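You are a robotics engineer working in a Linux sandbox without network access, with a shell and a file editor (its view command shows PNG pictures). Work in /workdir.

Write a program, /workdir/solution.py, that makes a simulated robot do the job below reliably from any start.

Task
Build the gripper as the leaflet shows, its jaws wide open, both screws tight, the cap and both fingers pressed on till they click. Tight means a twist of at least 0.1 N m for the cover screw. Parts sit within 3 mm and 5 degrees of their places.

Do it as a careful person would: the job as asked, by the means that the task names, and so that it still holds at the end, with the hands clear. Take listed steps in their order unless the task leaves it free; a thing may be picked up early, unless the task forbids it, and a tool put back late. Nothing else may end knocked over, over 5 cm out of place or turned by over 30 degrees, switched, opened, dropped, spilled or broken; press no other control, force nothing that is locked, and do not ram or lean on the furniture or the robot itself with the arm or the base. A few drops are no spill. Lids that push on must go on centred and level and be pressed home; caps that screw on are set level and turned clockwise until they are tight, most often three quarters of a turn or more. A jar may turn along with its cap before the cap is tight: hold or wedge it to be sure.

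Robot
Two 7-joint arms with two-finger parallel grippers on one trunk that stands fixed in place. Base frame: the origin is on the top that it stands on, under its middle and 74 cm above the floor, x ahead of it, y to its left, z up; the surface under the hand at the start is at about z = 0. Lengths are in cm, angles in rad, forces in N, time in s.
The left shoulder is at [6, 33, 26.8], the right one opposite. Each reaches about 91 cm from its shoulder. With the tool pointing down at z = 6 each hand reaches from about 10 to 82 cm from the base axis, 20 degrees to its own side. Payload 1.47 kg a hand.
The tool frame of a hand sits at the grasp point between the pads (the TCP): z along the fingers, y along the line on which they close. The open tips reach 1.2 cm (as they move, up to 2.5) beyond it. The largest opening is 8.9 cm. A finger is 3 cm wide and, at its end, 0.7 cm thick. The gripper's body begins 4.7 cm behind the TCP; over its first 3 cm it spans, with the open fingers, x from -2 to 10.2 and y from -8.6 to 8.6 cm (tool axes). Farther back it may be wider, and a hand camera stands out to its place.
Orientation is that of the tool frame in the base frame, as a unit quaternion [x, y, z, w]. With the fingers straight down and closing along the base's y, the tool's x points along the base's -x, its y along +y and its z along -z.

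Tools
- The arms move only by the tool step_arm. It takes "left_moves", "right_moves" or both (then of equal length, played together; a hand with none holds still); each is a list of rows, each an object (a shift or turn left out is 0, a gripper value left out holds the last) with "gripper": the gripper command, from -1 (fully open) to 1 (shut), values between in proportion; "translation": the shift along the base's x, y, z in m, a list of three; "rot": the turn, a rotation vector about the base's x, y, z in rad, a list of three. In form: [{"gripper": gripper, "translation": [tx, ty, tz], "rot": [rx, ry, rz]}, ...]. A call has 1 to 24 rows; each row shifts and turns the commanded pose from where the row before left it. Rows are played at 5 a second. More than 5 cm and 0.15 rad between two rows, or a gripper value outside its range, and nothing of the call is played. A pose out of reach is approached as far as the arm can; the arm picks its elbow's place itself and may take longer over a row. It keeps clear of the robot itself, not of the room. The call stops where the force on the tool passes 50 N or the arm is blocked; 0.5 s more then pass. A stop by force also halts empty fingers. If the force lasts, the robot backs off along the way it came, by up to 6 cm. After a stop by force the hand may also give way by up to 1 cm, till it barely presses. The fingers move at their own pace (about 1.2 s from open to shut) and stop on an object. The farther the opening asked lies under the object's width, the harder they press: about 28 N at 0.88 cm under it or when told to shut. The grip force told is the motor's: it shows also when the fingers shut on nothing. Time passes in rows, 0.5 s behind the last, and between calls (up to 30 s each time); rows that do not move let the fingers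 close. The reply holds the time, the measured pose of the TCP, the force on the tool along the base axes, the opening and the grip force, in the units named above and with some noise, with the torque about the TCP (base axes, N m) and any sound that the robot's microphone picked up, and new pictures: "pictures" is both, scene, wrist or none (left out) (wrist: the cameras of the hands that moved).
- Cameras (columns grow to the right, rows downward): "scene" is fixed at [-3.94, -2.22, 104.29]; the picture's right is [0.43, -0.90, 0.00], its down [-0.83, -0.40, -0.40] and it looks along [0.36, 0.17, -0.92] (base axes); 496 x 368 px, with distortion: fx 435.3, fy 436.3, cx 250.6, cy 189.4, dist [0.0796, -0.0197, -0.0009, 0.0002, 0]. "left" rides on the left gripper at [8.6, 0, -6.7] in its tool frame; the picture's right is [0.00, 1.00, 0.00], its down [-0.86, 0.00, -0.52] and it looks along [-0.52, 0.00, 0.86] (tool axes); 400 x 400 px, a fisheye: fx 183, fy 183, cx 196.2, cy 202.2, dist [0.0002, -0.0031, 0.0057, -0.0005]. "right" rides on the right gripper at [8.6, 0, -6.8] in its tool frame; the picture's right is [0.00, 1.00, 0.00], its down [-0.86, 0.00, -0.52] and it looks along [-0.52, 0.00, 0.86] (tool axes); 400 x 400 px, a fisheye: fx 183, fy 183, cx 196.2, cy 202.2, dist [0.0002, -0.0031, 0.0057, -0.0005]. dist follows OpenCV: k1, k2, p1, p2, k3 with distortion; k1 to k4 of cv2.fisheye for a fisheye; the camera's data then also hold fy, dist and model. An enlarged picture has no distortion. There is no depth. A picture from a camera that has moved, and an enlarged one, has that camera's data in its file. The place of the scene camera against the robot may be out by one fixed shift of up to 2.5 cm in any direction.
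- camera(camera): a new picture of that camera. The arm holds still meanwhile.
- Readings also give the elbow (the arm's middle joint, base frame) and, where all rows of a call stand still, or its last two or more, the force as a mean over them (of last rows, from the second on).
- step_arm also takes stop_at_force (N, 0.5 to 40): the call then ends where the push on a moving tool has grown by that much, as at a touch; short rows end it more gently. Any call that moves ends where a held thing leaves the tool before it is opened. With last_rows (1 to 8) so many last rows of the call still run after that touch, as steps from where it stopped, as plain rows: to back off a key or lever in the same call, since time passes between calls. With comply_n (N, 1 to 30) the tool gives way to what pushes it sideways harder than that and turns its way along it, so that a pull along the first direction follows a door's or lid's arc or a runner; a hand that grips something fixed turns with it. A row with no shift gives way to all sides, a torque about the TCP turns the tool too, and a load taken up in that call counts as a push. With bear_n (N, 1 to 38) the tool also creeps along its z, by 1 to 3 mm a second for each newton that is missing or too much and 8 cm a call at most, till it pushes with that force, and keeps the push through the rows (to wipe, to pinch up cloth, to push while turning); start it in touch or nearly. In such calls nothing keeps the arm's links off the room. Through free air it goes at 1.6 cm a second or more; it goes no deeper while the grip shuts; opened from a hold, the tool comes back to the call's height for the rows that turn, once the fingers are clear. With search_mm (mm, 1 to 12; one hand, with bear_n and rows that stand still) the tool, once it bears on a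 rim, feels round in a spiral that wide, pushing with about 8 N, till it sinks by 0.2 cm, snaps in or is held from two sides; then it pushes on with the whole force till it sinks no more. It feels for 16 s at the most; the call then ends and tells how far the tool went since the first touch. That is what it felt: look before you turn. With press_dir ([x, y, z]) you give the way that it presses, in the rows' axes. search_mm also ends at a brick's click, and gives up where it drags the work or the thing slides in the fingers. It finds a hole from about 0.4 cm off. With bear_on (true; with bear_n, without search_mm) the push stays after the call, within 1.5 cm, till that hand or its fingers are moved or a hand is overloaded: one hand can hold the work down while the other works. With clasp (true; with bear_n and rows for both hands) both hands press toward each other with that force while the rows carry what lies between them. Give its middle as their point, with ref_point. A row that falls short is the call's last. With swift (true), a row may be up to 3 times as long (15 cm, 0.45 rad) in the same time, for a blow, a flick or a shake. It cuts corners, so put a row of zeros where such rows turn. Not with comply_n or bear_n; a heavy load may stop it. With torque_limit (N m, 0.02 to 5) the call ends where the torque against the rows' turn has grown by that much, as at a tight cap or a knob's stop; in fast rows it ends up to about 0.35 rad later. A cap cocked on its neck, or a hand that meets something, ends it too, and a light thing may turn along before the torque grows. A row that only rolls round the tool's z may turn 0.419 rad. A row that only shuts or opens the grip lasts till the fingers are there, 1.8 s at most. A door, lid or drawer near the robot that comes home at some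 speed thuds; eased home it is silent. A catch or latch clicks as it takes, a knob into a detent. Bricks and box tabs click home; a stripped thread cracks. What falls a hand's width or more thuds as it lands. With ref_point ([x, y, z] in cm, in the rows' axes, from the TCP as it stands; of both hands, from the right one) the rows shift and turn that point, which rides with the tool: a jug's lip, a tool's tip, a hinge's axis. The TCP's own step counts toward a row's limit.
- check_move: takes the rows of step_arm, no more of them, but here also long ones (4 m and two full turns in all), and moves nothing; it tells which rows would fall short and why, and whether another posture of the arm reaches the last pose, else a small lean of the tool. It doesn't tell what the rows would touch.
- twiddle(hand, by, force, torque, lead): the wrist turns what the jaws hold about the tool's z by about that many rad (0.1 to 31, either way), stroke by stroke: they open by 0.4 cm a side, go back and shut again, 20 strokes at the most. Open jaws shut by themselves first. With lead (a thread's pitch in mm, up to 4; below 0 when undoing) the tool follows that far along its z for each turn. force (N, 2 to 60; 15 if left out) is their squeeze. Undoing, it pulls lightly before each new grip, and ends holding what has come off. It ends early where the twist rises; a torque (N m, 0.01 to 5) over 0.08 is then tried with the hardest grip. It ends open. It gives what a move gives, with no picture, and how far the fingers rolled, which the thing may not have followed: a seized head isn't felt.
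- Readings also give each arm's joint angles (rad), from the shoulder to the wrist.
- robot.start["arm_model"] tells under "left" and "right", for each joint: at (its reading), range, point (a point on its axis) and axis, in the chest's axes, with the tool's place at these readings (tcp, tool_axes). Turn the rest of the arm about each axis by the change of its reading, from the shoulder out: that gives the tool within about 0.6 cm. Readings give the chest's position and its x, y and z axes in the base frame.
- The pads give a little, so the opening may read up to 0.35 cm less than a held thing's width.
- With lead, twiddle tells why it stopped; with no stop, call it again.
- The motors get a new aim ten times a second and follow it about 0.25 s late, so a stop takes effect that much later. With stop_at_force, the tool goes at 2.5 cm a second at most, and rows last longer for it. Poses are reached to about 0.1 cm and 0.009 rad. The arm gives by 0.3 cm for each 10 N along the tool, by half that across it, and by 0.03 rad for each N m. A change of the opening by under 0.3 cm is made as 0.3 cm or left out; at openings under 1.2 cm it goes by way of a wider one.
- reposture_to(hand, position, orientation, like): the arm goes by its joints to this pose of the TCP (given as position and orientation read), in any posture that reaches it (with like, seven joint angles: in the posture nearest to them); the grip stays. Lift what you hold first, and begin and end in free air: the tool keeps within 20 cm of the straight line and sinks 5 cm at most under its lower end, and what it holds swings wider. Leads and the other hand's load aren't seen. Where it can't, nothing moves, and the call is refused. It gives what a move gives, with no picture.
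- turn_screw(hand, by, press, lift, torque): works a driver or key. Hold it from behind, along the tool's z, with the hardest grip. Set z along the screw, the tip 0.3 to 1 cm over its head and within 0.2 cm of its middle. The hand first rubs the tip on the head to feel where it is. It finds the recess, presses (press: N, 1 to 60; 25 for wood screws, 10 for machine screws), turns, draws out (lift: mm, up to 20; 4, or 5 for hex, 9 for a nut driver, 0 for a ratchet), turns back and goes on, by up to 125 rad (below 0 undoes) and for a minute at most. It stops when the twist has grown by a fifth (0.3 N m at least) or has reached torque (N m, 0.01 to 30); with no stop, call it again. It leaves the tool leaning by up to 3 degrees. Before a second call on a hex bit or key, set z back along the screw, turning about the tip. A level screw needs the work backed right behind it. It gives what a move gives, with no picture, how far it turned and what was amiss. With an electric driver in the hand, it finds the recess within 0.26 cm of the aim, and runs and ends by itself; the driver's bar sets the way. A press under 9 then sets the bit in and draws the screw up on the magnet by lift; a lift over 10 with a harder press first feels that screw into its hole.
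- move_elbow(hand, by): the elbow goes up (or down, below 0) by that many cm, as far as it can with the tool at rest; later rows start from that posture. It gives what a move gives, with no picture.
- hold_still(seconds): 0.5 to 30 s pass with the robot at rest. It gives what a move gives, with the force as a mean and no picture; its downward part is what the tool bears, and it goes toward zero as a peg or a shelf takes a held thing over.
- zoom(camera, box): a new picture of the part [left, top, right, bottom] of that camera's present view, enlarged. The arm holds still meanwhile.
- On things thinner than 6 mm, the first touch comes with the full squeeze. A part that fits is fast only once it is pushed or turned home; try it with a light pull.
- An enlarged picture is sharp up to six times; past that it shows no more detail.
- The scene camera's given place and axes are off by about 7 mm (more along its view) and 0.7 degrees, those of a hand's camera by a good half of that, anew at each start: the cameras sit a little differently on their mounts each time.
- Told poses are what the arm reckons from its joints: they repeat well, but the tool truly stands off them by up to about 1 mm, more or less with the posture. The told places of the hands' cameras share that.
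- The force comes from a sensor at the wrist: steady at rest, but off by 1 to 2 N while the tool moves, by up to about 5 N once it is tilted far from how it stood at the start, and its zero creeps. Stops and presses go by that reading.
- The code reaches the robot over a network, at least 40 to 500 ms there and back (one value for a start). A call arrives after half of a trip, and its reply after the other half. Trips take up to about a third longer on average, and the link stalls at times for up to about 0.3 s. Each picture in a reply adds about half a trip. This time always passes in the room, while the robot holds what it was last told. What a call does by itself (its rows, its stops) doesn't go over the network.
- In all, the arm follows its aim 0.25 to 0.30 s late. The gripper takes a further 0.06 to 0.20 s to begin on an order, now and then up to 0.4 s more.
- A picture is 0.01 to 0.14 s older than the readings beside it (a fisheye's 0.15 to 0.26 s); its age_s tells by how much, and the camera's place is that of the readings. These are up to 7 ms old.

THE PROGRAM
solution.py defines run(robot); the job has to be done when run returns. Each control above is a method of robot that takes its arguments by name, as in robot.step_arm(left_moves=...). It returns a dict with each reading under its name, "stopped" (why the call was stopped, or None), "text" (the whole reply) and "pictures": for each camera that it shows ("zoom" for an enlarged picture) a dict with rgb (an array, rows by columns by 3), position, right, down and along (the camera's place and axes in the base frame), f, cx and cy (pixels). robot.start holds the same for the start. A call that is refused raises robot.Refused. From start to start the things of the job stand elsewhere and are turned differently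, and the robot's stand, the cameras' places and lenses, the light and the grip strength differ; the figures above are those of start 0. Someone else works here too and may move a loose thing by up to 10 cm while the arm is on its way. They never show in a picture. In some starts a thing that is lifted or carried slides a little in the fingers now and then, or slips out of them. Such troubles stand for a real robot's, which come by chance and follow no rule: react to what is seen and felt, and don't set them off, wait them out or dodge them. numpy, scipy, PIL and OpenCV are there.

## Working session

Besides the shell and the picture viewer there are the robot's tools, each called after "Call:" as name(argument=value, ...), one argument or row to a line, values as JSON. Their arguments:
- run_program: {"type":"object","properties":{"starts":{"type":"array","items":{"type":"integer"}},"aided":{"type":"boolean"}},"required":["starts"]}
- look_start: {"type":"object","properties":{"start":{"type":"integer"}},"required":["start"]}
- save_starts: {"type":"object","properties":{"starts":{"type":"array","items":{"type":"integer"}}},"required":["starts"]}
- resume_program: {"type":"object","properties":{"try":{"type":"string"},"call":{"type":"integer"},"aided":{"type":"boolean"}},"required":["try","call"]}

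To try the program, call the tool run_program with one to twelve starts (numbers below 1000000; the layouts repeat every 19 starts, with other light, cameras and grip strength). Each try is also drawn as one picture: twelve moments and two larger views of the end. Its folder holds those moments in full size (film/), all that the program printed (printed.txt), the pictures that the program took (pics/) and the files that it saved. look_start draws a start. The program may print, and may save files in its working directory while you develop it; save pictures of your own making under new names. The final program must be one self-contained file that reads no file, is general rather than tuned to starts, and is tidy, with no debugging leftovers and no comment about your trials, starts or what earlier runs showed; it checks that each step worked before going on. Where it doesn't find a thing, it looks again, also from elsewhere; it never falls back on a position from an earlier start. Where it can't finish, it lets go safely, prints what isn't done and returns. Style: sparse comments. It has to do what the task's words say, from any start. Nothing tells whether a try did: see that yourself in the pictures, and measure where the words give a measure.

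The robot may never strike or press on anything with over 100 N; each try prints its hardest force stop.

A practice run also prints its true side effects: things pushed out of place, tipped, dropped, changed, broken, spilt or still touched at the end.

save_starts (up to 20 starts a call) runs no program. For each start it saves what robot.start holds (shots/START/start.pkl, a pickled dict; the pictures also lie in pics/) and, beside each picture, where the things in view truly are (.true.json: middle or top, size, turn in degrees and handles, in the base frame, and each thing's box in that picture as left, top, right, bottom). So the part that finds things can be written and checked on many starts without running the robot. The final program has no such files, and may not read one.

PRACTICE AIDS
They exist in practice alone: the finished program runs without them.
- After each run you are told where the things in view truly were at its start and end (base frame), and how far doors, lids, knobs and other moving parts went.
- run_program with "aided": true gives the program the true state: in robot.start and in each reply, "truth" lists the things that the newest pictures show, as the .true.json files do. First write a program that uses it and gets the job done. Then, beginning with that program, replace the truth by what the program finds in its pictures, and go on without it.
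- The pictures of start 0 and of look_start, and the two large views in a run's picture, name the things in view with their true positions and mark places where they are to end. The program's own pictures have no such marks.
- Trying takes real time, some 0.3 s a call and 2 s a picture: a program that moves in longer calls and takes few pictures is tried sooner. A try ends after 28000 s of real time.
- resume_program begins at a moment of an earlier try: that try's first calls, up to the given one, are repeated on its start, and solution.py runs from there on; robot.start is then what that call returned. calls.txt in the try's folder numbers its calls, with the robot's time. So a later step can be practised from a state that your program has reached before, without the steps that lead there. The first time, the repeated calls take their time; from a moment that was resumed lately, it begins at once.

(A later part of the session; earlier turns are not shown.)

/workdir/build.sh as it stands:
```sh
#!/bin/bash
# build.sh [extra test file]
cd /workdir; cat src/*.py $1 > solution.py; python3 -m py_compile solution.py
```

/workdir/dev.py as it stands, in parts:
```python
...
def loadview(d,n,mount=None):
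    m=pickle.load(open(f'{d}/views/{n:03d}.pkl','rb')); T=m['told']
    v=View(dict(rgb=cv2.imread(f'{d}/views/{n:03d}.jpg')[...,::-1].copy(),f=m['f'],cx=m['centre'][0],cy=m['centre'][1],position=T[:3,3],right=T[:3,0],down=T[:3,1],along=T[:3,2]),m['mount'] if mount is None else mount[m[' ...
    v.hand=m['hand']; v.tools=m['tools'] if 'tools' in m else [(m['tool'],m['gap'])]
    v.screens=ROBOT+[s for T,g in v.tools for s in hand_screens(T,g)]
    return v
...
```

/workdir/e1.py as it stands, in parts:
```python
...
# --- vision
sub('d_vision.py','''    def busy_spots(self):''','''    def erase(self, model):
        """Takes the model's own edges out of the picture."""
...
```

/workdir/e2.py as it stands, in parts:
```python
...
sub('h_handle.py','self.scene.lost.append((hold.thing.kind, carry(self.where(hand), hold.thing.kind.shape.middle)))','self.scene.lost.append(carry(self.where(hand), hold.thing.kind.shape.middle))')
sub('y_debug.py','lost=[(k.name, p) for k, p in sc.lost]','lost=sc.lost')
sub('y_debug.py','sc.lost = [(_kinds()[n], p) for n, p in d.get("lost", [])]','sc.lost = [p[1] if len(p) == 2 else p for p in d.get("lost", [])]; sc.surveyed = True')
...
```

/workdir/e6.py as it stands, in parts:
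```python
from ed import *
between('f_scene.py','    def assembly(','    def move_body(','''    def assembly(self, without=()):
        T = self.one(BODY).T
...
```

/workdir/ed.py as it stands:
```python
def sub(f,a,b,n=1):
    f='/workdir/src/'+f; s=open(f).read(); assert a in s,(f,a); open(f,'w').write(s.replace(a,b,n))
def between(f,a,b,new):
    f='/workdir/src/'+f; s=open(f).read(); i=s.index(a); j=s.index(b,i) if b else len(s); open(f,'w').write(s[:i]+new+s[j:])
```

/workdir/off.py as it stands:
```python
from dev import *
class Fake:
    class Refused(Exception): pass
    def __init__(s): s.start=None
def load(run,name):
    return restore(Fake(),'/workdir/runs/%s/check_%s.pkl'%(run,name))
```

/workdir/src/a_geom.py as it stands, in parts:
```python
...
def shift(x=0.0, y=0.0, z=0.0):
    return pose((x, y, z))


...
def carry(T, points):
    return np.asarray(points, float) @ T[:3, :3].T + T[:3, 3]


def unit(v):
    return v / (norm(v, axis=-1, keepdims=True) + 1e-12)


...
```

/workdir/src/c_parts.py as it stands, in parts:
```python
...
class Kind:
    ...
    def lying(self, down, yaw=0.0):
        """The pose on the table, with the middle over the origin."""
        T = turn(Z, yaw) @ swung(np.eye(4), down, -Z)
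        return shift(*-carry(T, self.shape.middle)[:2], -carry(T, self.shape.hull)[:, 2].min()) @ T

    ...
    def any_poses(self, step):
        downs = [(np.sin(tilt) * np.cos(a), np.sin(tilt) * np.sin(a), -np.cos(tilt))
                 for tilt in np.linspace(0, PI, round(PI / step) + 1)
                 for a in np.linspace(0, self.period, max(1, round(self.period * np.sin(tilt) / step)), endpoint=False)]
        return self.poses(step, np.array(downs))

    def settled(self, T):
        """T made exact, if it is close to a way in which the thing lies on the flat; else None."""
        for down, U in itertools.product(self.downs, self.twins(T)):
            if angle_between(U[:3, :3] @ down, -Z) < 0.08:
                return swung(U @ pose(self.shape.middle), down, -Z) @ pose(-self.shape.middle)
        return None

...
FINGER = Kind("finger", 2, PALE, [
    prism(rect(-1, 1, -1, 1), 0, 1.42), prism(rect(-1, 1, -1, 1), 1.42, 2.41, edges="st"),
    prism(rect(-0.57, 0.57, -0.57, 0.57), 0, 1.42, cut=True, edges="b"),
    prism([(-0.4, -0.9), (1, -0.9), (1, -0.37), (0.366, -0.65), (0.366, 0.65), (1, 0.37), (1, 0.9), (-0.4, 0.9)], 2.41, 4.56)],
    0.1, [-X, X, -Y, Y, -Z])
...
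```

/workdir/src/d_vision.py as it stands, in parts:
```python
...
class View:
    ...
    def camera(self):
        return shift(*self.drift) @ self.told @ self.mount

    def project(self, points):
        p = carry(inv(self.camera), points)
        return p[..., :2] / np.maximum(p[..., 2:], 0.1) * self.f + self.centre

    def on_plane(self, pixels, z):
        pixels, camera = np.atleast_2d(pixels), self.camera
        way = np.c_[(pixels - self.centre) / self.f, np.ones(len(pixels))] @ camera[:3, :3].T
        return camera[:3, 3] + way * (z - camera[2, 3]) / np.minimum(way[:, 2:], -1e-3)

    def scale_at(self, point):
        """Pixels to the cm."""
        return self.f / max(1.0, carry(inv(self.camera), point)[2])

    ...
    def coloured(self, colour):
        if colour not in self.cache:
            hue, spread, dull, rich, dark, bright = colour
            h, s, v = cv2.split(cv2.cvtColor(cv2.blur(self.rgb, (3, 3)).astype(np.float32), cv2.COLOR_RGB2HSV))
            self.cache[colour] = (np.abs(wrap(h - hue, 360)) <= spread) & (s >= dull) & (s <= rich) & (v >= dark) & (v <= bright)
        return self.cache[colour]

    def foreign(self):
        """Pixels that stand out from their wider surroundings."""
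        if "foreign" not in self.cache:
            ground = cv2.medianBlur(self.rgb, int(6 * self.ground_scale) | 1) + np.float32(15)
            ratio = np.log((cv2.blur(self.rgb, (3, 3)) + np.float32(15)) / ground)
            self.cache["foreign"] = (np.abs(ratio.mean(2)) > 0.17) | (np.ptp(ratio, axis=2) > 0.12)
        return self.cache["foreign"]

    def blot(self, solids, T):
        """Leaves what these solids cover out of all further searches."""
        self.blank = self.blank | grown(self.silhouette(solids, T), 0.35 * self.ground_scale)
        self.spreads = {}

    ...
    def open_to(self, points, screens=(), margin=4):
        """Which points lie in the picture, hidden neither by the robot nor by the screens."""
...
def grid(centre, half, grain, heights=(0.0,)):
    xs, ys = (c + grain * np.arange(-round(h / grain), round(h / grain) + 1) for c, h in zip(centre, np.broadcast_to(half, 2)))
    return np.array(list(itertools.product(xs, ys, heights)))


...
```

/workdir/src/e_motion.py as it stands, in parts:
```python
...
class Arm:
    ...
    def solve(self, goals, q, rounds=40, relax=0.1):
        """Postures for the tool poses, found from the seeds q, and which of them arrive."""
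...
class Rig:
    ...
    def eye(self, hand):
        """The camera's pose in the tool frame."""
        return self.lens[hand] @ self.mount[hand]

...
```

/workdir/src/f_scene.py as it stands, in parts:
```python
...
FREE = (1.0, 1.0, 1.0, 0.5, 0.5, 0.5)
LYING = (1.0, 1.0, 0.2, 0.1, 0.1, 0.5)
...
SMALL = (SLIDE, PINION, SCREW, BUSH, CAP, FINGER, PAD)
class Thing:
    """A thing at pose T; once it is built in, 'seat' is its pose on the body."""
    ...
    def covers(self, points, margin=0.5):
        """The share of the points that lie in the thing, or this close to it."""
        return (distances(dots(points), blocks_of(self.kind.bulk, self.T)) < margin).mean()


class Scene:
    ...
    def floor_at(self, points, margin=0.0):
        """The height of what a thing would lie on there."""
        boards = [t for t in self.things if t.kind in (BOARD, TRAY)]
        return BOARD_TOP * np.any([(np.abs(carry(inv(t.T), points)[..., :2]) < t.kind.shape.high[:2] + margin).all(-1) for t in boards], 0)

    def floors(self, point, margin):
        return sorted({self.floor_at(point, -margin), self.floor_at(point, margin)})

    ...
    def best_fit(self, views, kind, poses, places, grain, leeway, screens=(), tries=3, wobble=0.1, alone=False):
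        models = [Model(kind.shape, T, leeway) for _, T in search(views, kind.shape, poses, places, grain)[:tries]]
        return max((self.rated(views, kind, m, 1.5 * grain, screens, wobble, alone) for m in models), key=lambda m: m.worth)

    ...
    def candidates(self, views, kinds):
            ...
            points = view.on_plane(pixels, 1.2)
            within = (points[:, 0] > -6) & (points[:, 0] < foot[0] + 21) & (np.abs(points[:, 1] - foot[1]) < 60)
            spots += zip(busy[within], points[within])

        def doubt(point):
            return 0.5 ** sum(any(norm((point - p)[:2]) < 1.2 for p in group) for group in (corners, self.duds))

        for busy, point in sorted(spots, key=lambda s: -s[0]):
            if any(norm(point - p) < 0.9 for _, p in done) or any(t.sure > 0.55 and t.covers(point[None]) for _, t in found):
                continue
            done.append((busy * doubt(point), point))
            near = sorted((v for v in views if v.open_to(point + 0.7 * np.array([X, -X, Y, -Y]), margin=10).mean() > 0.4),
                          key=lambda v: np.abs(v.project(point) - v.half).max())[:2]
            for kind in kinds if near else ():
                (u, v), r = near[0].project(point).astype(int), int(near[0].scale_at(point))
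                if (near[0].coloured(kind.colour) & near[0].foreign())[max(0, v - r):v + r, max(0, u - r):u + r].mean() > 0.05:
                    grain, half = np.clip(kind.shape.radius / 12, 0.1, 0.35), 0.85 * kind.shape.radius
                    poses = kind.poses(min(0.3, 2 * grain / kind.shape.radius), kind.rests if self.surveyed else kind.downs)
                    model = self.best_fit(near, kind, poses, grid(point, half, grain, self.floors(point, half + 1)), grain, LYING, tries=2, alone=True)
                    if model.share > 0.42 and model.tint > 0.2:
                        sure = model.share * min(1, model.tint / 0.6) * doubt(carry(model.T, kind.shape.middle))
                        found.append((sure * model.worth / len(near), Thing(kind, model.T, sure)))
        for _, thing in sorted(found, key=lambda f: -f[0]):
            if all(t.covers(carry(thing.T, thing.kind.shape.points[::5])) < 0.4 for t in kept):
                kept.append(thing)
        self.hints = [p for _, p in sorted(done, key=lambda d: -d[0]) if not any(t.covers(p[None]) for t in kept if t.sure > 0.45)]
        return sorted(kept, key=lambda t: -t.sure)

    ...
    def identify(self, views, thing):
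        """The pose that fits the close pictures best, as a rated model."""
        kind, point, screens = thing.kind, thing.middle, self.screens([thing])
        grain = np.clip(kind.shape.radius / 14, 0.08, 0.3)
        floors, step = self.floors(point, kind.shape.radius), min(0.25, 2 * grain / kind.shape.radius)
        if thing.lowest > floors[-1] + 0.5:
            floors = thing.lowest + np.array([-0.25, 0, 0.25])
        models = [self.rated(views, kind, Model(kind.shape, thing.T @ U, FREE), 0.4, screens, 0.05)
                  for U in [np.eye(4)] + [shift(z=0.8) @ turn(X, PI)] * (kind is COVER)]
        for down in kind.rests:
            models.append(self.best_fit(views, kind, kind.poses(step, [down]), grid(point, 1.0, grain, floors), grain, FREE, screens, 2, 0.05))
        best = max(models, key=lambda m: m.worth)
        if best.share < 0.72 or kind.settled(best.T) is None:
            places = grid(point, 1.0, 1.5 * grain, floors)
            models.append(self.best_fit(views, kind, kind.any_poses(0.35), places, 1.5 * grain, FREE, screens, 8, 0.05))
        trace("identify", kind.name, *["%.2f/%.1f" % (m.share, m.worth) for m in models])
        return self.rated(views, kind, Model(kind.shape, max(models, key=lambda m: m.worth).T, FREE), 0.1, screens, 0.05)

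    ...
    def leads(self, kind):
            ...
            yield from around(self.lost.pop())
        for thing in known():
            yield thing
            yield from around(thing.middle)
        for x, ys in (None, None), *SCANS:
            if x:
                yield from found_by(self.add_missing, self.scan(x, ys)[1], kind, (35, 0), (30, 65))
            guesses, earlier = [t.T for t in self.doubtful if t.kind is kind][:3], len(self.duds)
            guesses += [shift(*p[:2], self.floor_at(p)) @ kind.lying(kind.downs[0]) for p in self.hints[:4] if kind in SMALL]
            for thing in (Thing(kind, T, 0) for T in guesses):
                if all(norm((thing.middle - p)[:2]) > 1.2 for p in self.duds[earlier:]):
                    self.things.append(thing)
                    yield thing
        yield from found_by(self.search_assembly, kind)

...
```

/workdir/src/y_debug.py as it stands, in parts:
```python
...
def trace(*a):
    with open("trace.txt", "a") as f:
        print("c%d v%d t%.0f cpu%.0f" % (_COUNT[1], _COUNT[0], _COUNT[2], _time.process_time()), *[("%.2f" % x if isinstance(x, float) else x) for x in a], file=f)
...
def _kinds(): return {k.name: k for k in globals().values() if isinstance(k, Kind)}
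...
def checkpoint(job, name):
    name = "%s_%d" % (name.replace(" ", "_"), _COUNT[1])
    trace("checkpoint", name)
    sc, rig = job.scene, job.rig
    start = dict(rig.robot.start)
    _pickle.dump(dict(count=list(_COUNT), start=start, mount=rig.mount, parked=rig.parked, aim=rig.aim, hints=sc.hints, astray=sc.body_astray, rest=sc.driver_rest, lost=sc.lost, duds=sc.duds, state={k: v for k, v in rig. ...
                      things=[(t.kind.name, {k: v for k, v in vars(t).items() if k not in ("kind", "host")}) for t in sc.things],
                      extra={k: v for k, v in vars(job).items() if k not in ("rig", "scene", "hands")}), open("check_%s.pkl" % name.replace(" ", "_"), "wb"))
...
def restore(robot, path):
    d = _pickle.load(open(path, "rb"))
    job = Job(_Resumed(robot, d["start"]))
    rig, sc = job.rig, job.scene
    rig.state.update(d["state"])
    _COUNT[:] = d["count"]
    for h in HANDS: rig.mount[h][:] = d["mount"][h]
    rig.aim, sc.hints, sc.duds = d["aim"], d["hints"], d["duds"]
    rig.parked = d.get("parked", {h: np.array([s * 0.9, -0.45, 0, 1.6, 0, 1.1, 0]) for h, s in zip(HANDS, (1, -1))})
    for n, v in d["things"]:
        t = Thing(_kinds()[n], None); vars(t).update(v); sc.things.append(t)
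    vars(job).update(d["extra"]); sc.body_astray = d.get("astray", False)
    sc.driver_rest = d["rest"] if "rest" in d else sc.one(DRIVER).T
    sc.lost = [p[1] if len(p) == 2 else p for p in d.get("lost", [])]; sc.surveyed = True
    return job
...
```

View /workdir/v/a.png

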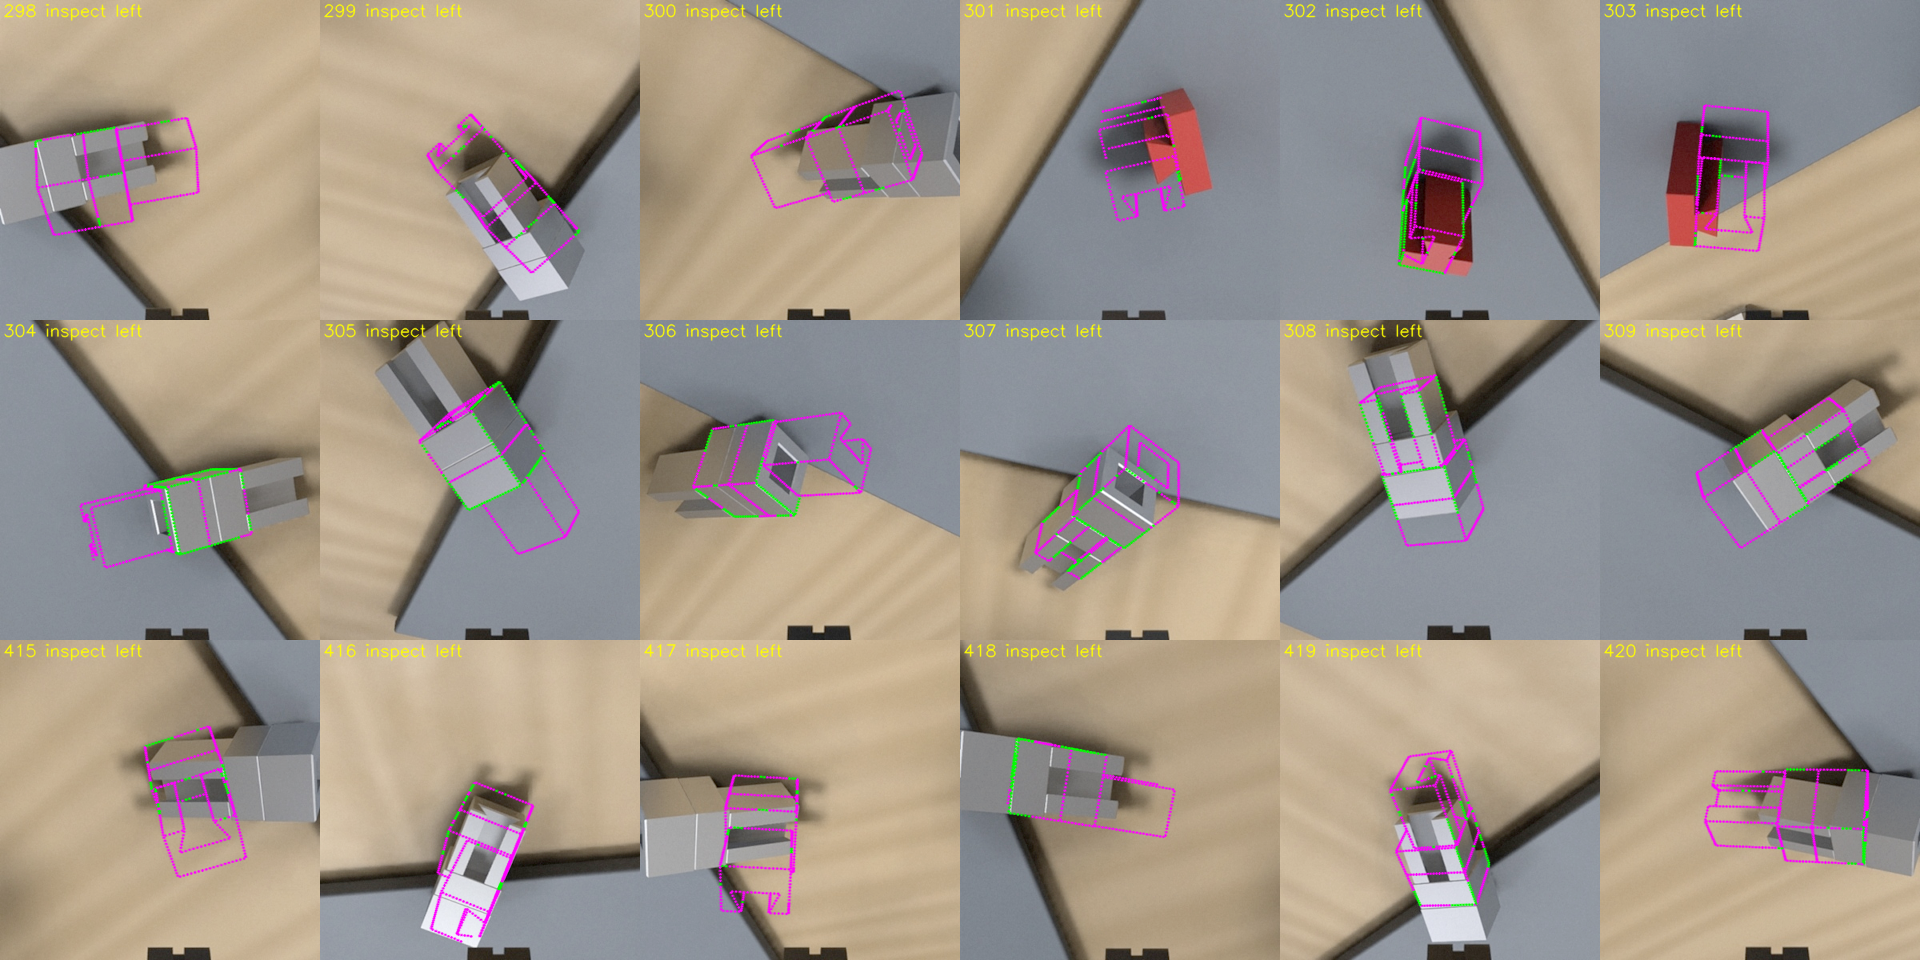

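```bash
cd /workdir && python3 - <<'EOF'
from ed import *
between('f_scene.py','        best = max(models, key=lambda m: m.worth)\n        if best.share < 0.72','        trace("identify"','''        for half, enough in (1.0, 0.72), (0.8 * kind.shape.radius + 0.8, 0.6):
            best = max(models, key=lambda m: m.worth)
            if best.share < enough or half == 1 and kind.settled(best.T) is None:
                places = grid(point, half, 1.5 * grain, floors)
                models.append(self.best_fit(views, kind, kind.any_poses(0.35), places, 1.5 * grain, FREE, screens, 8, 0.05))
''')
sub('f_scene.py','''            if any(norm(point - p) < 0.9 for _, p in done) or''','''            if any(norm(point - p) < 0.9 for _, p, _ in done) or''')
between('f_scene.py','            done.append((busy * doubt(point), point))','        for _, thing in sorted(found','''            near = sorted((v for v in views if v.open_to(point + 0.7 * np.array([X, -X, Y, -Y]), margin=10).mean() > 0.4),
                          key=lambda v: np.abs(v.project(point) - v.half).max())[:2]
            plausible = [kind for kind in SMALL if near and near[0].shows(kind.colour, point)]
            done.append((busy * doubt(point), point, plausible))
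            for kind in (kind for kind in kinds if kind in plausible):
                grain, half = np.clip(kind.shape.radius / 12, 0.1, 0.35), 0.85 * kind.shape.radius
                poses = kind.poses(min(0.3, 2 * grain / kind.shape.radius), kind.rests if self.surveyed else kind.downs)
                places = grid(point, half, grain, self.floors(point, half + 1))
                model = self.best_fit(near, kind, poses, places, grain, LYING, tries=2, alone=True)
                if model.share > 0.42 and model.tint > 0.2:
                    sure = model.share * min(1, model.tint / 0.6) * doubt(carry(model.T, kind.shape.middle))
                    found.append((sure * model.worth / len(near), Thing(kind, model.T, sure)))
''')
sub('f_scene.py','self.hints = [p for _, p in sorted(done, key=lambda d: -d[0]) if not any(t.covers(p[None]) for t in kept if t.sure > 0.45)]',
 'self.hints = [(p, plausible) for _, p, plausible in sorted(done, key=lambda d: -d[0])\n                      if not any(t.covers(p[None]) for t in kept if t.sure > 0.45)]')
sub('f_scene.py','for p in self.hints[:4] if kind in SMALL]','for p, kinds in self.hints if kind in kinds][:4]')
sub('d_vision.py','''    def blot(self, solids, T):''','''    def shows(self, colour, point):
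        """Whether something of this colour stands out at the point."""
        (u, v), r = self.project(point).astype(int), int(self.scale_at(point))
        return (self.coloured(colour) & self.foreign())[max(0, v - r):v + r, max(0, u - r):u + r].mean() > 0.05

    def blot(self, solids, T):''')
sub('y_debug.py','hints=sc.hints,','hints=[(p, [k.name for k in ks]) for p, ks in sc.hints],')
sub('y_debug.py','d["aim"], d["hints"], d["duds"]','d["aim"], [(h[0], [_kinds()[n] for n in h[1]]) if len(h) == 2 else (h, SMALL) for h in d["hints"]], d["duds"]')
EOF
cat > t28.py <<'EOF'
from off import *
import time
job=load('034_start25','finger_1020'); sc=job.scene
sc.things=[t for t in sc.things if t.kind is not FINGER or t.seat is not None]
for last in (300,306,309,342,381,417,420,436,439,472,475):
    views=[loadview('runs/034_start25',n) for n in range(last-2,last+1)]
    A=sum(np.eye(3)-np.outer(d,d) for d in [unit(v.on_plane(v.half,0)[0]-v.camera[:3,3]) for v in views])
    b=sum((np.eye(3)-np.outer(d,d))@v.camera[:3,3] for v in views for d in [unit(v.on_plane(v.half,0)[0]-v.camera[:3,3])])
    p=np.linalg.solve(A,b)
    th=Thing(FINGER,shift(*p[:2],sc.floor_at(p))@FINGER.lying(FINGER.downs[0])); t=time.time()
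    m=sc.identify(views,th); print(last,p,carry(m.T,FINGER.shape.middle),round(m.share,2),round(time.time()-t,1))
EOF
python3 t28.py
```

```text
identify finger 0.11/-23.7 0.17/-19.0 0.18/-15.1 0.17/-16.6 0.16/-16.6 0.16/-15.9 0.22/-11.3 0.77/43.9
300 [36.286 43.155  0.71 ] [34.59  41.144  1.369] 0.77 4.9
identify finger 0.13/-23.7 0.16/-21.7 0.17/-15.2 0.17/-15.9 0.15/-19.9 0.17/-16.4 0.37/4.4 0.72/48.0
306 [32.627 39.957  1.638] [34.596 41.137  1.39 ] 0.73 6.8
identify finger 0.11/-25.4 0.22/-13.5 0.23/-10.3 0.23/-11.8 0.23/-11.1 0.18/-18.5 0.33/-0.4 0.74/50.3
309 [33.793 39.482  1.576] [34.593 41.093  1.348] 0.73 7.4
identify finger 0.10/-27.3 0.23/-12.0 0.21/-11.8 0.20/-13.5 0.21/-13.5 0.17/-15.6 0.27/-7.2 0.77/45.8
342 [36.192 43.055  0.679] [34.591 41.122  1.382] 0.77 5.2
identify finger 0.09/-27.0 0.16/-19.4 0.18/-14.9 0.18/-16.4 0.18/-15.6 0.20/-13.5 0.19/-14.1 0.77/51.2
381 [35.367 43.496  0.727] [34.602 41.144  1.387] 0.77 5.4
identify finger 0.08/-21.3 0.23/-10.2 0.24/-8.4 0.23/-9.8 0.21/-11.6 0.26/-6.7 0.32/-0.9 0.79/51.4
417 [35.262 43.565  0.711] [34.581 41.085  1.396] 0.8 5.5
identify finger 0.10/-25.9 0.19/-14.7 0.22/-10.2 0.22/-10.4 0.21/-12.1 0.20/-12.4 0.29/-4.3 0.78/44.4
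420 [36.328 43.023  0.746] [34.612 41.087  1.399] 0.78 5.6
identify finger 0.08/-27.7 0.19/-15.1 0.21/-12.2 0.19/-14.8 0.16/-14.6 0.13/-17.3 0.24/-9.1 0.75/46.6
436 [35.183 43.604  0.812] [34.562 41.091  1.417] 0.75 5.6
identify finger 0.09/-27.2 0.22/-13.0 0.21/-11.4 0.24/-10.0 0.22/-11.5 0.19/-14.0 0.32/-1.0 0.73/45.2
439 [36.303 43.026  0.655] [34.593 41.116  1.37 ] 0.73 5.4
identify finger 0.10/-24.9 0.26/-7.1 0.27/-5.7 0.24/-9.5 0.25/-7.3 0.27/-5.5 0.32/-1.5 0.80/54.6
472 [35.448 43.306  0.677] [34.558 41.079  1.35 ] 0.8 5.3
identify finger 0.12/-26.6 0.28/-5.9 0.28/-5.4 0.27/-6.1 0.28/-5.0 0.21/-10.9 0.74/50.9
475 [35.195 40.166  0.72 ] [34.601 41.12   1.405] 0.74 2.5
```

```bash
cd /workdir && ./build.sh && cp -r src src_bak7
```

```text
(no output)
```

Call:
run_program(
  starts=[18,32,33,36,47,50,57,58],
)

```text
start 18: the program ran to its end; ended at 1813 s after 927 calls; force stops 0; side effects: none; picture: runs/043_start18/film.png
truly, at the start (base frame, cm): gripper body middle [36.7, 3.7, 4.4], turned -88.0 degrees; toothed slide middle [29.5, 31.7, 2.6], turned -94.0 degrees; red finger pad middle [30.0, 15.3, 2.5], turned -16.0 degrees; toothed slide middle [19.0, 25.6, 1.7], turned -110.0 degrees; red finger pad middle [39.0, -9.7, 1.6], turned 6.0 degrees; brass pinion middle [19.7, -19.2, 1.3], turned -93.0 degrees; blue slotted cover middle [35.3, -23.5, 1.3], turned -90.0 degrees; flanged bush middle [43.2, -6.2, 0.8], turned 87.0 degrees; gripper finger middle [36.2, 14.3, 1.9], turned -170.0 degrees; gripper finger middle [40.3, 31.8, 1.9], turned 66.0 degrees; yellow shaft cap middle [18.2, -36.3, 0.7], turned 53.0 degrees; cover screw middle [21.1, -40.6, 0.4], turned 78.0 degrees; cover screw middle [26.2, -8.7,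 0.4], turned -13.0 degrees; jaw board middle [36.0, 25.7, 0.5], turned -94.0 degrees; cross screwdriver middle [44.3, -26.5, 2.4], turned -90.0 degrees; gripper leaflet middle [61.5, -0.9, 13.3], turned -90.0 degrees
truly, at the end (base frame, cm): gripper body middle [36.7, 3.6, 4.4], turned -85.0 degrees; toothed slide middle [36.9, 1.8, 6.7], turned 95.0 degrees; red finger pad middle [37.0, 0.4, 10.9], turned 96.0 degrees; toothed slide middle [36.6, 5.4, 6.7], turned -84.0 degrees; red finger pad middle [36.5, 6.8, 10.9], turned -85.0 degrees; brass pinion middle [36.7, 3.6, 6.3], turned -155.0 degrees; blue slotted cover middle [36.7, 3.6, 6.5], turned -84.0 degrees; flanged bush middle [36.7, 3.6, 6.9], turned -63.0 degrees; gripper finger middle [37.2, -0.7, 9.3], turned 96.0 degrees; gripper finger middle [36.4, 7.9, 9.3], turned -85.0 degrees; yellow shaft cap middle [36.7, 3.6, 8.5], turned -78.0 degrees; cover screw middle [36.2, 9.6, 6.5], turned 99.0 degrees; cover screw middle [37.3, -2.3, 6.5], turned -126.0 degrees
The gripper is built.

start 32: the program ran to its end; ended at 1682 s after 999 calls; force stops 0; side effects: none; picture: runs/043_start32/film.png
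truly, at the start (base frame, cm): gripper body middle [37.6, 16.7, 4.4], turned -96.0 degrees; toothed slide middle [29.8, 47.0, 2.6], turned -90.0 degrees; red finger pad middle [42.7, 40.5, 2.5], turned -40.0 degrees; toothed slide middle [50.4, 49.9, 2.5], turned 130.0 degrees; red finger pad middle [57.5, 49.6, 1.6], turned 4.0 degrees; brass pinion middle [26.8, 12.8, 1.3], turned 113.0 degrees; blue slotted cover middle [33.9, -8.9, 1.3], turned -92.0 degrees; flanged bush middle [22.6, -17.1, 1.7], turned 42.0 degrees; gripper finger middle [20.1, 34.1, 1.0], turned 168.0 degrees; gripper finger middle [50.0, 29.8, 1.9], turned -34.0 degrees; yellow shaft cap middle [24.5, -11.6, 1.6], turned 69.0 degrees; cover screw middle [39.7, -6.5, 1.3], turned -4.0 degrees; cover screw middle [23.5, -0.8, 1.3], turned -128.0 degrees; cross screwdriver middle [42.8, -12.2, 2.4], turned -92.0 degrees; gripper leaflet middle [62.3, 15.0, 13.3], turned -90.0 degrees; cover board middle [35.3, -11.9, 0.9], turned -92.0 degrees
truly, at the end (base frame, cm): gripper body middle [37.6, 16.7, 4.4], turned -96.0 degrees; toothed slide middle [37.8, 18.5, 6.7], turned -97.0 degrees; red finger pad middle [37.9, 19.8, 10.9], turned -97.0 degrees; toothed slide middle [37.4, 14.9, 6.7], turned 84.0 degrees; red finger pad middle [37.2, 13.5, 10.9], turned 84.0 degrees; brass pinion middle [37.6, 16.7, 6.3], turned 50.0 degrees; blue slotted cover middle [37.6, 16.8, 6.5], turned -96.0 degrees; flanged bush middle [37.5, 16.7, 6.9], turned 177.0 degrees; gripper finger middle [37.1, 12.4, 9.3], turned 84.0 degrees; gripper finger middle [38.1, 21.0, 9.3], turned -97.0 degrees; yellow shaft cap middle [37.6, 16.7, 8.5], turned 150.0 degrees; cover screw middle [38.2, 22.7, 6.5],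 turned 109.0 degrees; cover screw middle [36.9, 10.8, 6.5], turned -72.0 degrees
While putting a screw in: no way to take the screw as it lay.
While putting a finger in: the finger had to be laid down first.
While putting a finger in: the finger had to be laid down first.
The gripper is built.

start 33: the program ran to its end; ended at 1880 s after 986 calls; force stops 0; side effects: none; picture: runs/043_start33/film.png
truly, at the start (base frame, cm): gripper body middle [31.7, 8.0, 4.4], turned -101.0 degrees; toothed slide middle [24.8, 42.0, 2.6], turned -90.0 degrees; red finger pad middle [36.5, 53.1, 1.6], turned -59.0 degrees; toothed slide middle [52.0, 38.2, 1.7], turned -24.0 degrees; red finger pad middle [36.5, 34.1, 2.5], turned -77.0 degrees; brass pinion middle [3.8, -8.9, 1.3], turned -123.0 degrees; blue slotted cover middle [30.6, -14.8, 1.3], turned -86.0 degrees; flanged bush middle [11.7, -0.5, 0.8], turned -148.0 degrees; gripper finger middle [34.4, 22.0, 1.0], turned -146.0 degrees; gripper finger middle [15.5, 1.1, 1.0], turned 2.0 degrees; yellow shaft cap middle [24.7, -31.1, 1.2], turned -114.0 degrees; cover screw middle [45.1, 3.4, 0.4], turned 7.0 degrees; cover screw middle [20.7, 7.5, 0.4], turned 57.0 degrees; gripper leaflet middle [57.7, 8.6, 13.3], turned -91.0 degrees; jaw board middle [31.8, 36.5, 0.5], turned -90.0 degrees; cross screwdriver middle [39.8, -17.3, 2.4], turned -86.0 degrees
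truly, at the end (base frame, cm): gripper body middle [31.8, 8.0, 4.4], turned -101.0 degrees; toothed slide middle [31.5, 6.2, 6.7], turned 79.0 degrees; red finger pad middle [31.2, 4.8, 10.9], turned 79.0 degrees; toothed slide middle [32.1, 9.8, 6.7], turned -100.0 degrees; red finger pad middle [32.4, 11.1, 10.9], turned -101.0 degrees; brass pinion middle [31.8, 8.0, 6.3], turned -99.0 degrees; blue slotted cover middle [31.8, 8.0, 6.5], turned -101.0 degrees; flanged bush middle [31.8, 8.0, 6.9], turned 109.0 degrees; gripper finger middle [31.0, 3.7, 9.3], turned 79.0 degrees; gripper finger middle [32.6, 12.3, 9.3], turned -100.0 degrees; yellow shaft cap middle [31.8, 8.0, 8.5], turned 121.0 degrees; cover screw middle [32.9, 13.9, 6.5], turned 37.0 degrees; cover screw middle [30.7, 2.1, 6.5], turned -90.0 degrees
While putting a slide in: no grip on the slide.
While putting a finger in: the finger had to be laid down first.
The gripper is built.

start 36: the program ran to its end; ended at 643 s after 439 calls; force stops 0; side effects: none; picture: runs/043_start36/film.png
truly, at the start (base frame, cm): gripper body middle [32.1, 3.2, 4.4], turned -95.0 degrees; toothed slide middle [27.2, 33.1, 2.6], turned -92.0 degrees; red finger pad middle [46.4, 36.4, 2.5], turned 108.0 degrees; toothed slide middle [22.0, -8.9, 1.7], turned 101.0 degrees; red finger pad middle [29.7, 17.6, 2.5], turned 175.0 degrees; brass pinion middle [29.7, -8.5, 1.3], turned 91.0 degrees; blue slotted cover middle [35.3, -23.5, 1.3], turned -90.0 degrees; flanged bush middle [42.4, -10.2, 0.8], turned -107.0 degrees; gripper finger middle [50.2, 34.8, 1.0], turned -5.0 degrees; gripper finger middle [37.4, 19.8, 1.9], turned -55.0 degrees; yellow shaft cap middle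 [36.5, -13.7, 1.2], turned 66.0 degrees; cover screw middle [12.2, -41.8, 0.4], turned 79.0 degrees; cover screw middle [19.1, -16.5, 0.4], turned -140.0 degrees; cross screwdriver middle [44.3, -26.5, 2.4], turned -90.0 degrees; cover board middle [36.8, -26.5, 0.9], turned -90.0 degrees; gripper leaflet middle [62.5, 1.4, 13.3], turned -92.0 degrees
truly, at the end (base frame, cm): gripper body middle [32.1, 3.2, 4.4], turned -95.0 degrees; toothed slide middle [31.9, 1.4, 6.7], turned 85.0 degrees; red finger pad middle [46.4, 36.4, 2.5], turned 108.0 degrees; toothed slide middle [32.3, 5.0, 6.7], turned -96.0 degrees; red finger pad middle [29.7, 17.6, 2.5], turned 175.0 degrees; brass pinion middle [32.1, 3.2, 6.3], turned -95.0 degrees; blue slotted cover middle [32.1, 3.2, 6.5], turned -96.0 degrees; flanged bush middle [42.4, -10.2, 0.8], turned -107.0 degrees; gripper finger middle [50.2, 34.8, 1.0], turned -5.0 degrees; gripper finger middle [37.4, 19.8, 1.9], turned -55.0 degrees; yellow shaft cap middle [36.5, -13.7, 1.2], turned 66.0 degrees; cover screw middle [12.6, -41.5, 0.4], turned 82.0 degrees; cover screw middle [31.5, -2.8, 6.9], turned -72.0 degrees
While putting a screw in: no way to take the screw as it lay.
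While putting a screw in: no way to take the screw as it lay.
While putting a screw in: no way to take the screw as it lay.
While putting a screw in: no grip on the screw.
While putting a screw in: no way to take the screw as it lay.
While putting a screw in: no way to take the screw as it lay.
While putting a screw in: no way to take the screw as it lay.
While putting a screw in: no way to take the screw as it lay.
While putting a screw in: no way to take the screw as it lay.
While putting a screw in: no way to take the screw as it lay.
While putting a screw in: no way to take the screw as it lay.
While putting a screw in: no way to take the screw as it lay.
While putting a screw in: no way to take the screw as it lay.
Stopped: putting a screw in does not succeed
Not done: 1 x screw not built in; 1 x bush not built in; 1 x cap not built in; 2 x finger not built in; 2 x pad not built in; a screw not made fast; jaws not seen to be wide open

start 47: the program ran to its end; ended at 2050 s after 951 calls; force stops 0; side effects: none; picture: runs/043_start47/film.png
truly, at the start (base frame, cm): gripper body middle [34.0, 0.3, 4.4], turned -97.0 degrees; toothed slide middle [28.0, 29.2, 2.6], turned -88.0 degrees; red finger pad middle [33.7, 31.2, 2.5], turned 162.0 degrees; toothed slide middle [22.4, 8.1, 1.7], turned 54.0 degrees; red finger pad middle [31.9, -10.1, 1.6], turned -140.0 degrees; brass pinion middle [26.8, -44.6, 1.3], turned -144.0 degrees; blue slotted cover middle [35.3, -23.5, 1.3], turned -90.0 degrees; flanged bush middle [13.2, -14.2, 0.8], turned -165.0 degrees; gripper finger middle [44.9, 7.5, 1.0], turned -92.0 degrees; gripper finger middle [20.4, 33.0, 1.0], turned -95.0 degrees; yellow shaft cap middle [47.6, -7.1, 0.7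], turned -61.0 degrees; cover screw middle [26.2, -1.2, 0.4], turned 6.0 degrees; cover screw middle [23.2, -10.5, 0.4], turned -137.0 degrees; cross screwdriver middle [44.3, -26.5, 2.4], turned -90.0 degrees; cover board middle [36.8, -26.5, 0.9], turned -90.0 degrees; jaw board middle [35.1, 24.0, 0.5], turned -88.0 degrees
truly, at the end (base frame, cm): gripper body middle [34.0, 0.2, 4.4], turned -98.0 degrees; toothed slide middle [33.8, -1.6, 6.7], turned 82.0 degrees; red finger pad middle [34.5, 3.4, 10.9], turned -98.0 degrees; toothed slide middle [34.3, 2.0, 6.7], turned -98.0 degrees; red finger pad middle [33.6, -3.0, 10.9], turned 82.0 degrees; brass pinion middle [34.0, 0.2, 6.3], turned -96.0 degrees; blue slotted cover middle [34.0, 0.2, 6.5], turned 83.0 degrees; flanged bush middle [34.1, 0.2, 6.9], turned 77.0 degrees; gripper finger middle [33.5, -4.1, 9.3], turned 82.0 degrees; gripper finger middle [34.6, 4.5, 9.3], turned -98.0 degrees; yellow shaft cap middle [34.0, 0.2, 8.5], turned 12.0 degrees; cover screw middle [34.8, 6.1, 6.5], turned 34.0 degrees; cover screw middle [33.2, -5.8, 6.5], turned -77.0 degrees
While putting a slide in: the slide has moved.
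The gripper is built.

start 50: the program ran to its end; ended at 2475 s after 1300 calls; force stops 0; side effects: none; picture: runs/043_start50/film.png
truly, at the start (base frame, cm): gripper body middle [35.5, 13.6, 4.4], turned -83.0 degrees; toothed slide middle [26.4, 40.9, 2.6], turned -89.0 degrees; red finger pad middle [39.1, 50.8, 1.6], turned -109.0 degrees; toothed slide middle [34.3, 29.1, 2.6], turned -167.0 degrees; red finger pad middle [20.8, 14.7, 1.6], turned -59.0 degrees; brass pinion middle [18.3, -30.0, 1.3], turned 99.0 degrees; blue slotted cover middle [35.3, -13.5, 1.3], turned -90.0 degrees; flanged bush middle [21.2, -20.2, 0.8], turned -76.0 degrees; gripper finger middle [33.9, 45.1, 1.9], turned 76.0 degrees; gripper finger middle [40.9, 27.9, 1.9], turned 93.0 degrees; yellow shaft cap middle [11.8, -6.1, 0.7], turned 26.0 degrees; cover screw middle [20.9, 7.0, 0.4], turned 91.0 degrees; cover screw middle [40.0, -33.7, 0.4], turned 67.0 degrees; cross screwdriver middle [44.3, -16.5, 2.4], turned -90.0 degrees; cover board middle [36.8, -16.5, 0.9], turned -90.0 degrees; gripper leaflet middle [63.0, 6.1, 13.3], turned -89.0 degrees
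truly, at the end (base frame, cm): gripper body middle [35.6, 13.6, 4.4], turned -84.0 degrees; toothed slide middle [35.7, 11.8, 6.7], turned 96.0 degrees; red finger pad middle [35.9, 10.4, 10.9], turned 95.0 degrees; toothed slide middle [35.4, 15.4, 6.7], turned -83.0 degrees; red finger pad middle [35.2, 16.8, 10.9], turned -84.0 degrees; brass pinion middle [35.5, 13.6, 6.3], turned 168.0 degrees; blue slotted cover middle [35.6, 13.6, 6.5], turned 96.0 degrees; flanged bush middle [35.6, 13.6, 6.9], turned 105.0 degrees; gripper finger middle [35.1, 17.9, 9.3], turned -84.0 degrees; gripper finger middle [36.0, 9.3, 9.3], turned 96.0 degrees; yellow shaft cap middle [35.6, 13.6, 8.5], turned 77.0 degrees; cover screw middle [34.9, 19.6, 6.5], turned 71.0 degrees; cover screw middle [36.2, 7.6, 6.5], turned -66.0 degrees
While putting a cover in: a thing left the jaws.
While putting a screw in: a thing left the jaws.
While putting a screw in: the screw had to be laid down first.
While putting a screw in: no grip on the screw.
While putting a screw in: the screw has moved.
While putting a bush in: the bush had to be laid down first.
While putting a bush in: a thing left the jaws.
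While putting a bush in: a thing left the jaws.
While putting a bush in: the bush does not go in.
The gripper is built.

start 57: the program ran to its end; ended at 1491 s after 922 calls; force stops 0; side effects: none; picture: runs/043_start57/film.png
truly, at the start (base frame, cm): gripper body middle [32.1, 8.5, 4.4], turned -102.0 degrees; toothed slide middle [29.8, 42.0, 2.6], turned -90.0 degrees; red finger pad middle [44.1, 18.5, 1.6], turned -158.0 degrees; toothed slide middle [21.5, 38.0, 2.2], turned -11.0 degrees; red finger pad middle [63.6, 38.5, 1.6], turned 138.0 degrees; brass pinion middle [14.6, -6.0, 1.3], turned -56.0 degrees; blue slotted cover middle [35.3, -13.5, 1.3], turned -90.0 degrees; flanged bush middle [34.9, -33.5, 0.8], turned 73.0 degrees; gripper finger middle [30.0, 22.2, 1.1], turned -112.0 degrees; gripper finger middle [41.9, 31.9, 1.9], turned -12.0 degrees; yellow shaft cap middle [22.3, 2.4, 0.7], turned 144.0 degrees; cover screw middle [41.4, 5.0, 0.4], turned 129.0 degrees; cover screw middle [22.6, 6.4, 0.4], turned -37.0 degrees; gripper leaflet middle [62.3, 7.4, 13.3], turned -90.0 degrees; cross screwdriver middle [44.3, -16.5, 2.4], turned -90.0 degrees; jaw board middle [36.8, 36.5, 0.5], turned -90.0 degrees
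truly, at the end (base frame, cm): gripper body middle [32.1, 8.4, 4.4], turned -103.0 degrees; toothed slide middle [31.7, 6.6, 6.7], turned 77.0 degrees; red finger pad middle [31.4, 5.3, 10.9], turned 78.0 degrees; toothed slide middle [32.5, 10.2, 6.7], turned -103.0 degrees; red finger pad middle [32.9, 11.6, 10.9], turned -103.0 degrees; brass pinion middle [32.1, 8.4, 6.3], turned -32.0 degrees; blue slotted cover middle [32.1, 8.4, 6.5], turned -103.0 degrees; flanged bush middle [32.1, 8.4, 6.9], turned 85.0 degrees; gripper finger middle [31.2, 4.2, 9.3], turned 78.0 degrees; gripper finger middle [33.1, 12.7, 9.3], turned -103.0 degrees; yellow shaft cap middle [32.1, 8.4, 8.5], turned -142.0 degrees; cover screw middle [30.8, 2.6, 6.5], turned -101.0 degrees
While putting a finger in: the finger had to be laid down first.
The gripper is built.

start 58: the program ran to its end; ended at 1803 s after 950 calls; force stops 0; side effects: none; picture: runs/043_start58/film.png
truly, at the start (base frame, cm): gripper body middle [31.6, 7.5, 4.4], turned -85.0 degrees; toothed slide middle [27.5, 38.6, 2.6], turned -88.0 degrees; red finger pad middle [36.6, 23.5, 2.5], turned -124.0 degrees; toothed slide middle [47.2, -2.7, 1.7], turned -74.0 degrees; red finger pad middle [23.7, -2.7, 1.6], turned -38.0 degrees; brass pinion middle [43.2, 11.0, 1.3], turned -114.0 degrees; blue slotted cover middle [35.3, -18.5, 1.3], turned -90.0 degrees; flanged bush middle [23.6, -7.8, 0.8], turned 146.0 degrees; gripper finger middle [21.6, 42.3, 1.9], turned 150.0 degrees; gripper finger middle [31.5, 45.1, 1.9], turned 115.0 degrees; yellow shaft cap middle [21.4, -24.0, 0.7], turned 131.0 degrees; cover screw middle [37.4, -2.4, 0.4], turned 179.0 degrees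; cover screw middle [22.2, 3.3, 0.4], turned 138.0 degrees; gripper leaflet middle [62.1, 4.2, 13.3], turned -90.0 degrees; cross screwdriver middle [44.3, -21.5, 2.4], turned -90.0 degrees; jaw board middle [34.7, 33.4, 0.5], turned -88.0 degrees
truly, at the end (base frame, cm): gripper body middle [31.7, 7.5, 4.4], turned -85.0 degrees; toothed slide middle [31.9, 5.7, 6.7], turned 95.0 degrees; red finger pad middle [31.5, 10.6, 10.9], turned -85.0 degrees; toothed slide middle [31.6, 9.3, 6.7], turned -85.0 degrees; red finger pad middle [32.0, 4.3, 10.9], turned 95.0 degrees; brass pinion middle [31.7, 7.5, 6.3], turned -47.0 degrees; blue slotted cover middle [31.7, 7.5, 6.5], turned -85.0 degrees; flanged bush middle [31.7, 7.5, 6.9], turned 162.0 degrees; gripper finger middle [31.4, 11.8, 9.3], turned -85.0 degrees; gripper finger middle [32.1, 3.1, 9.3], turned 94.0 degrees; yellow shaft cap middle [31.7, 7.5, 8.5], turned 52.0 degrees; cover screw middle [32.2, 1.5, 6.5], turned -116.0 degrees; cover screw middle [31.2, 13.5, 6.5], turned 53.0 degrees
While putting a finger in: the finger had to be laid down first.
The gripper is built.
```

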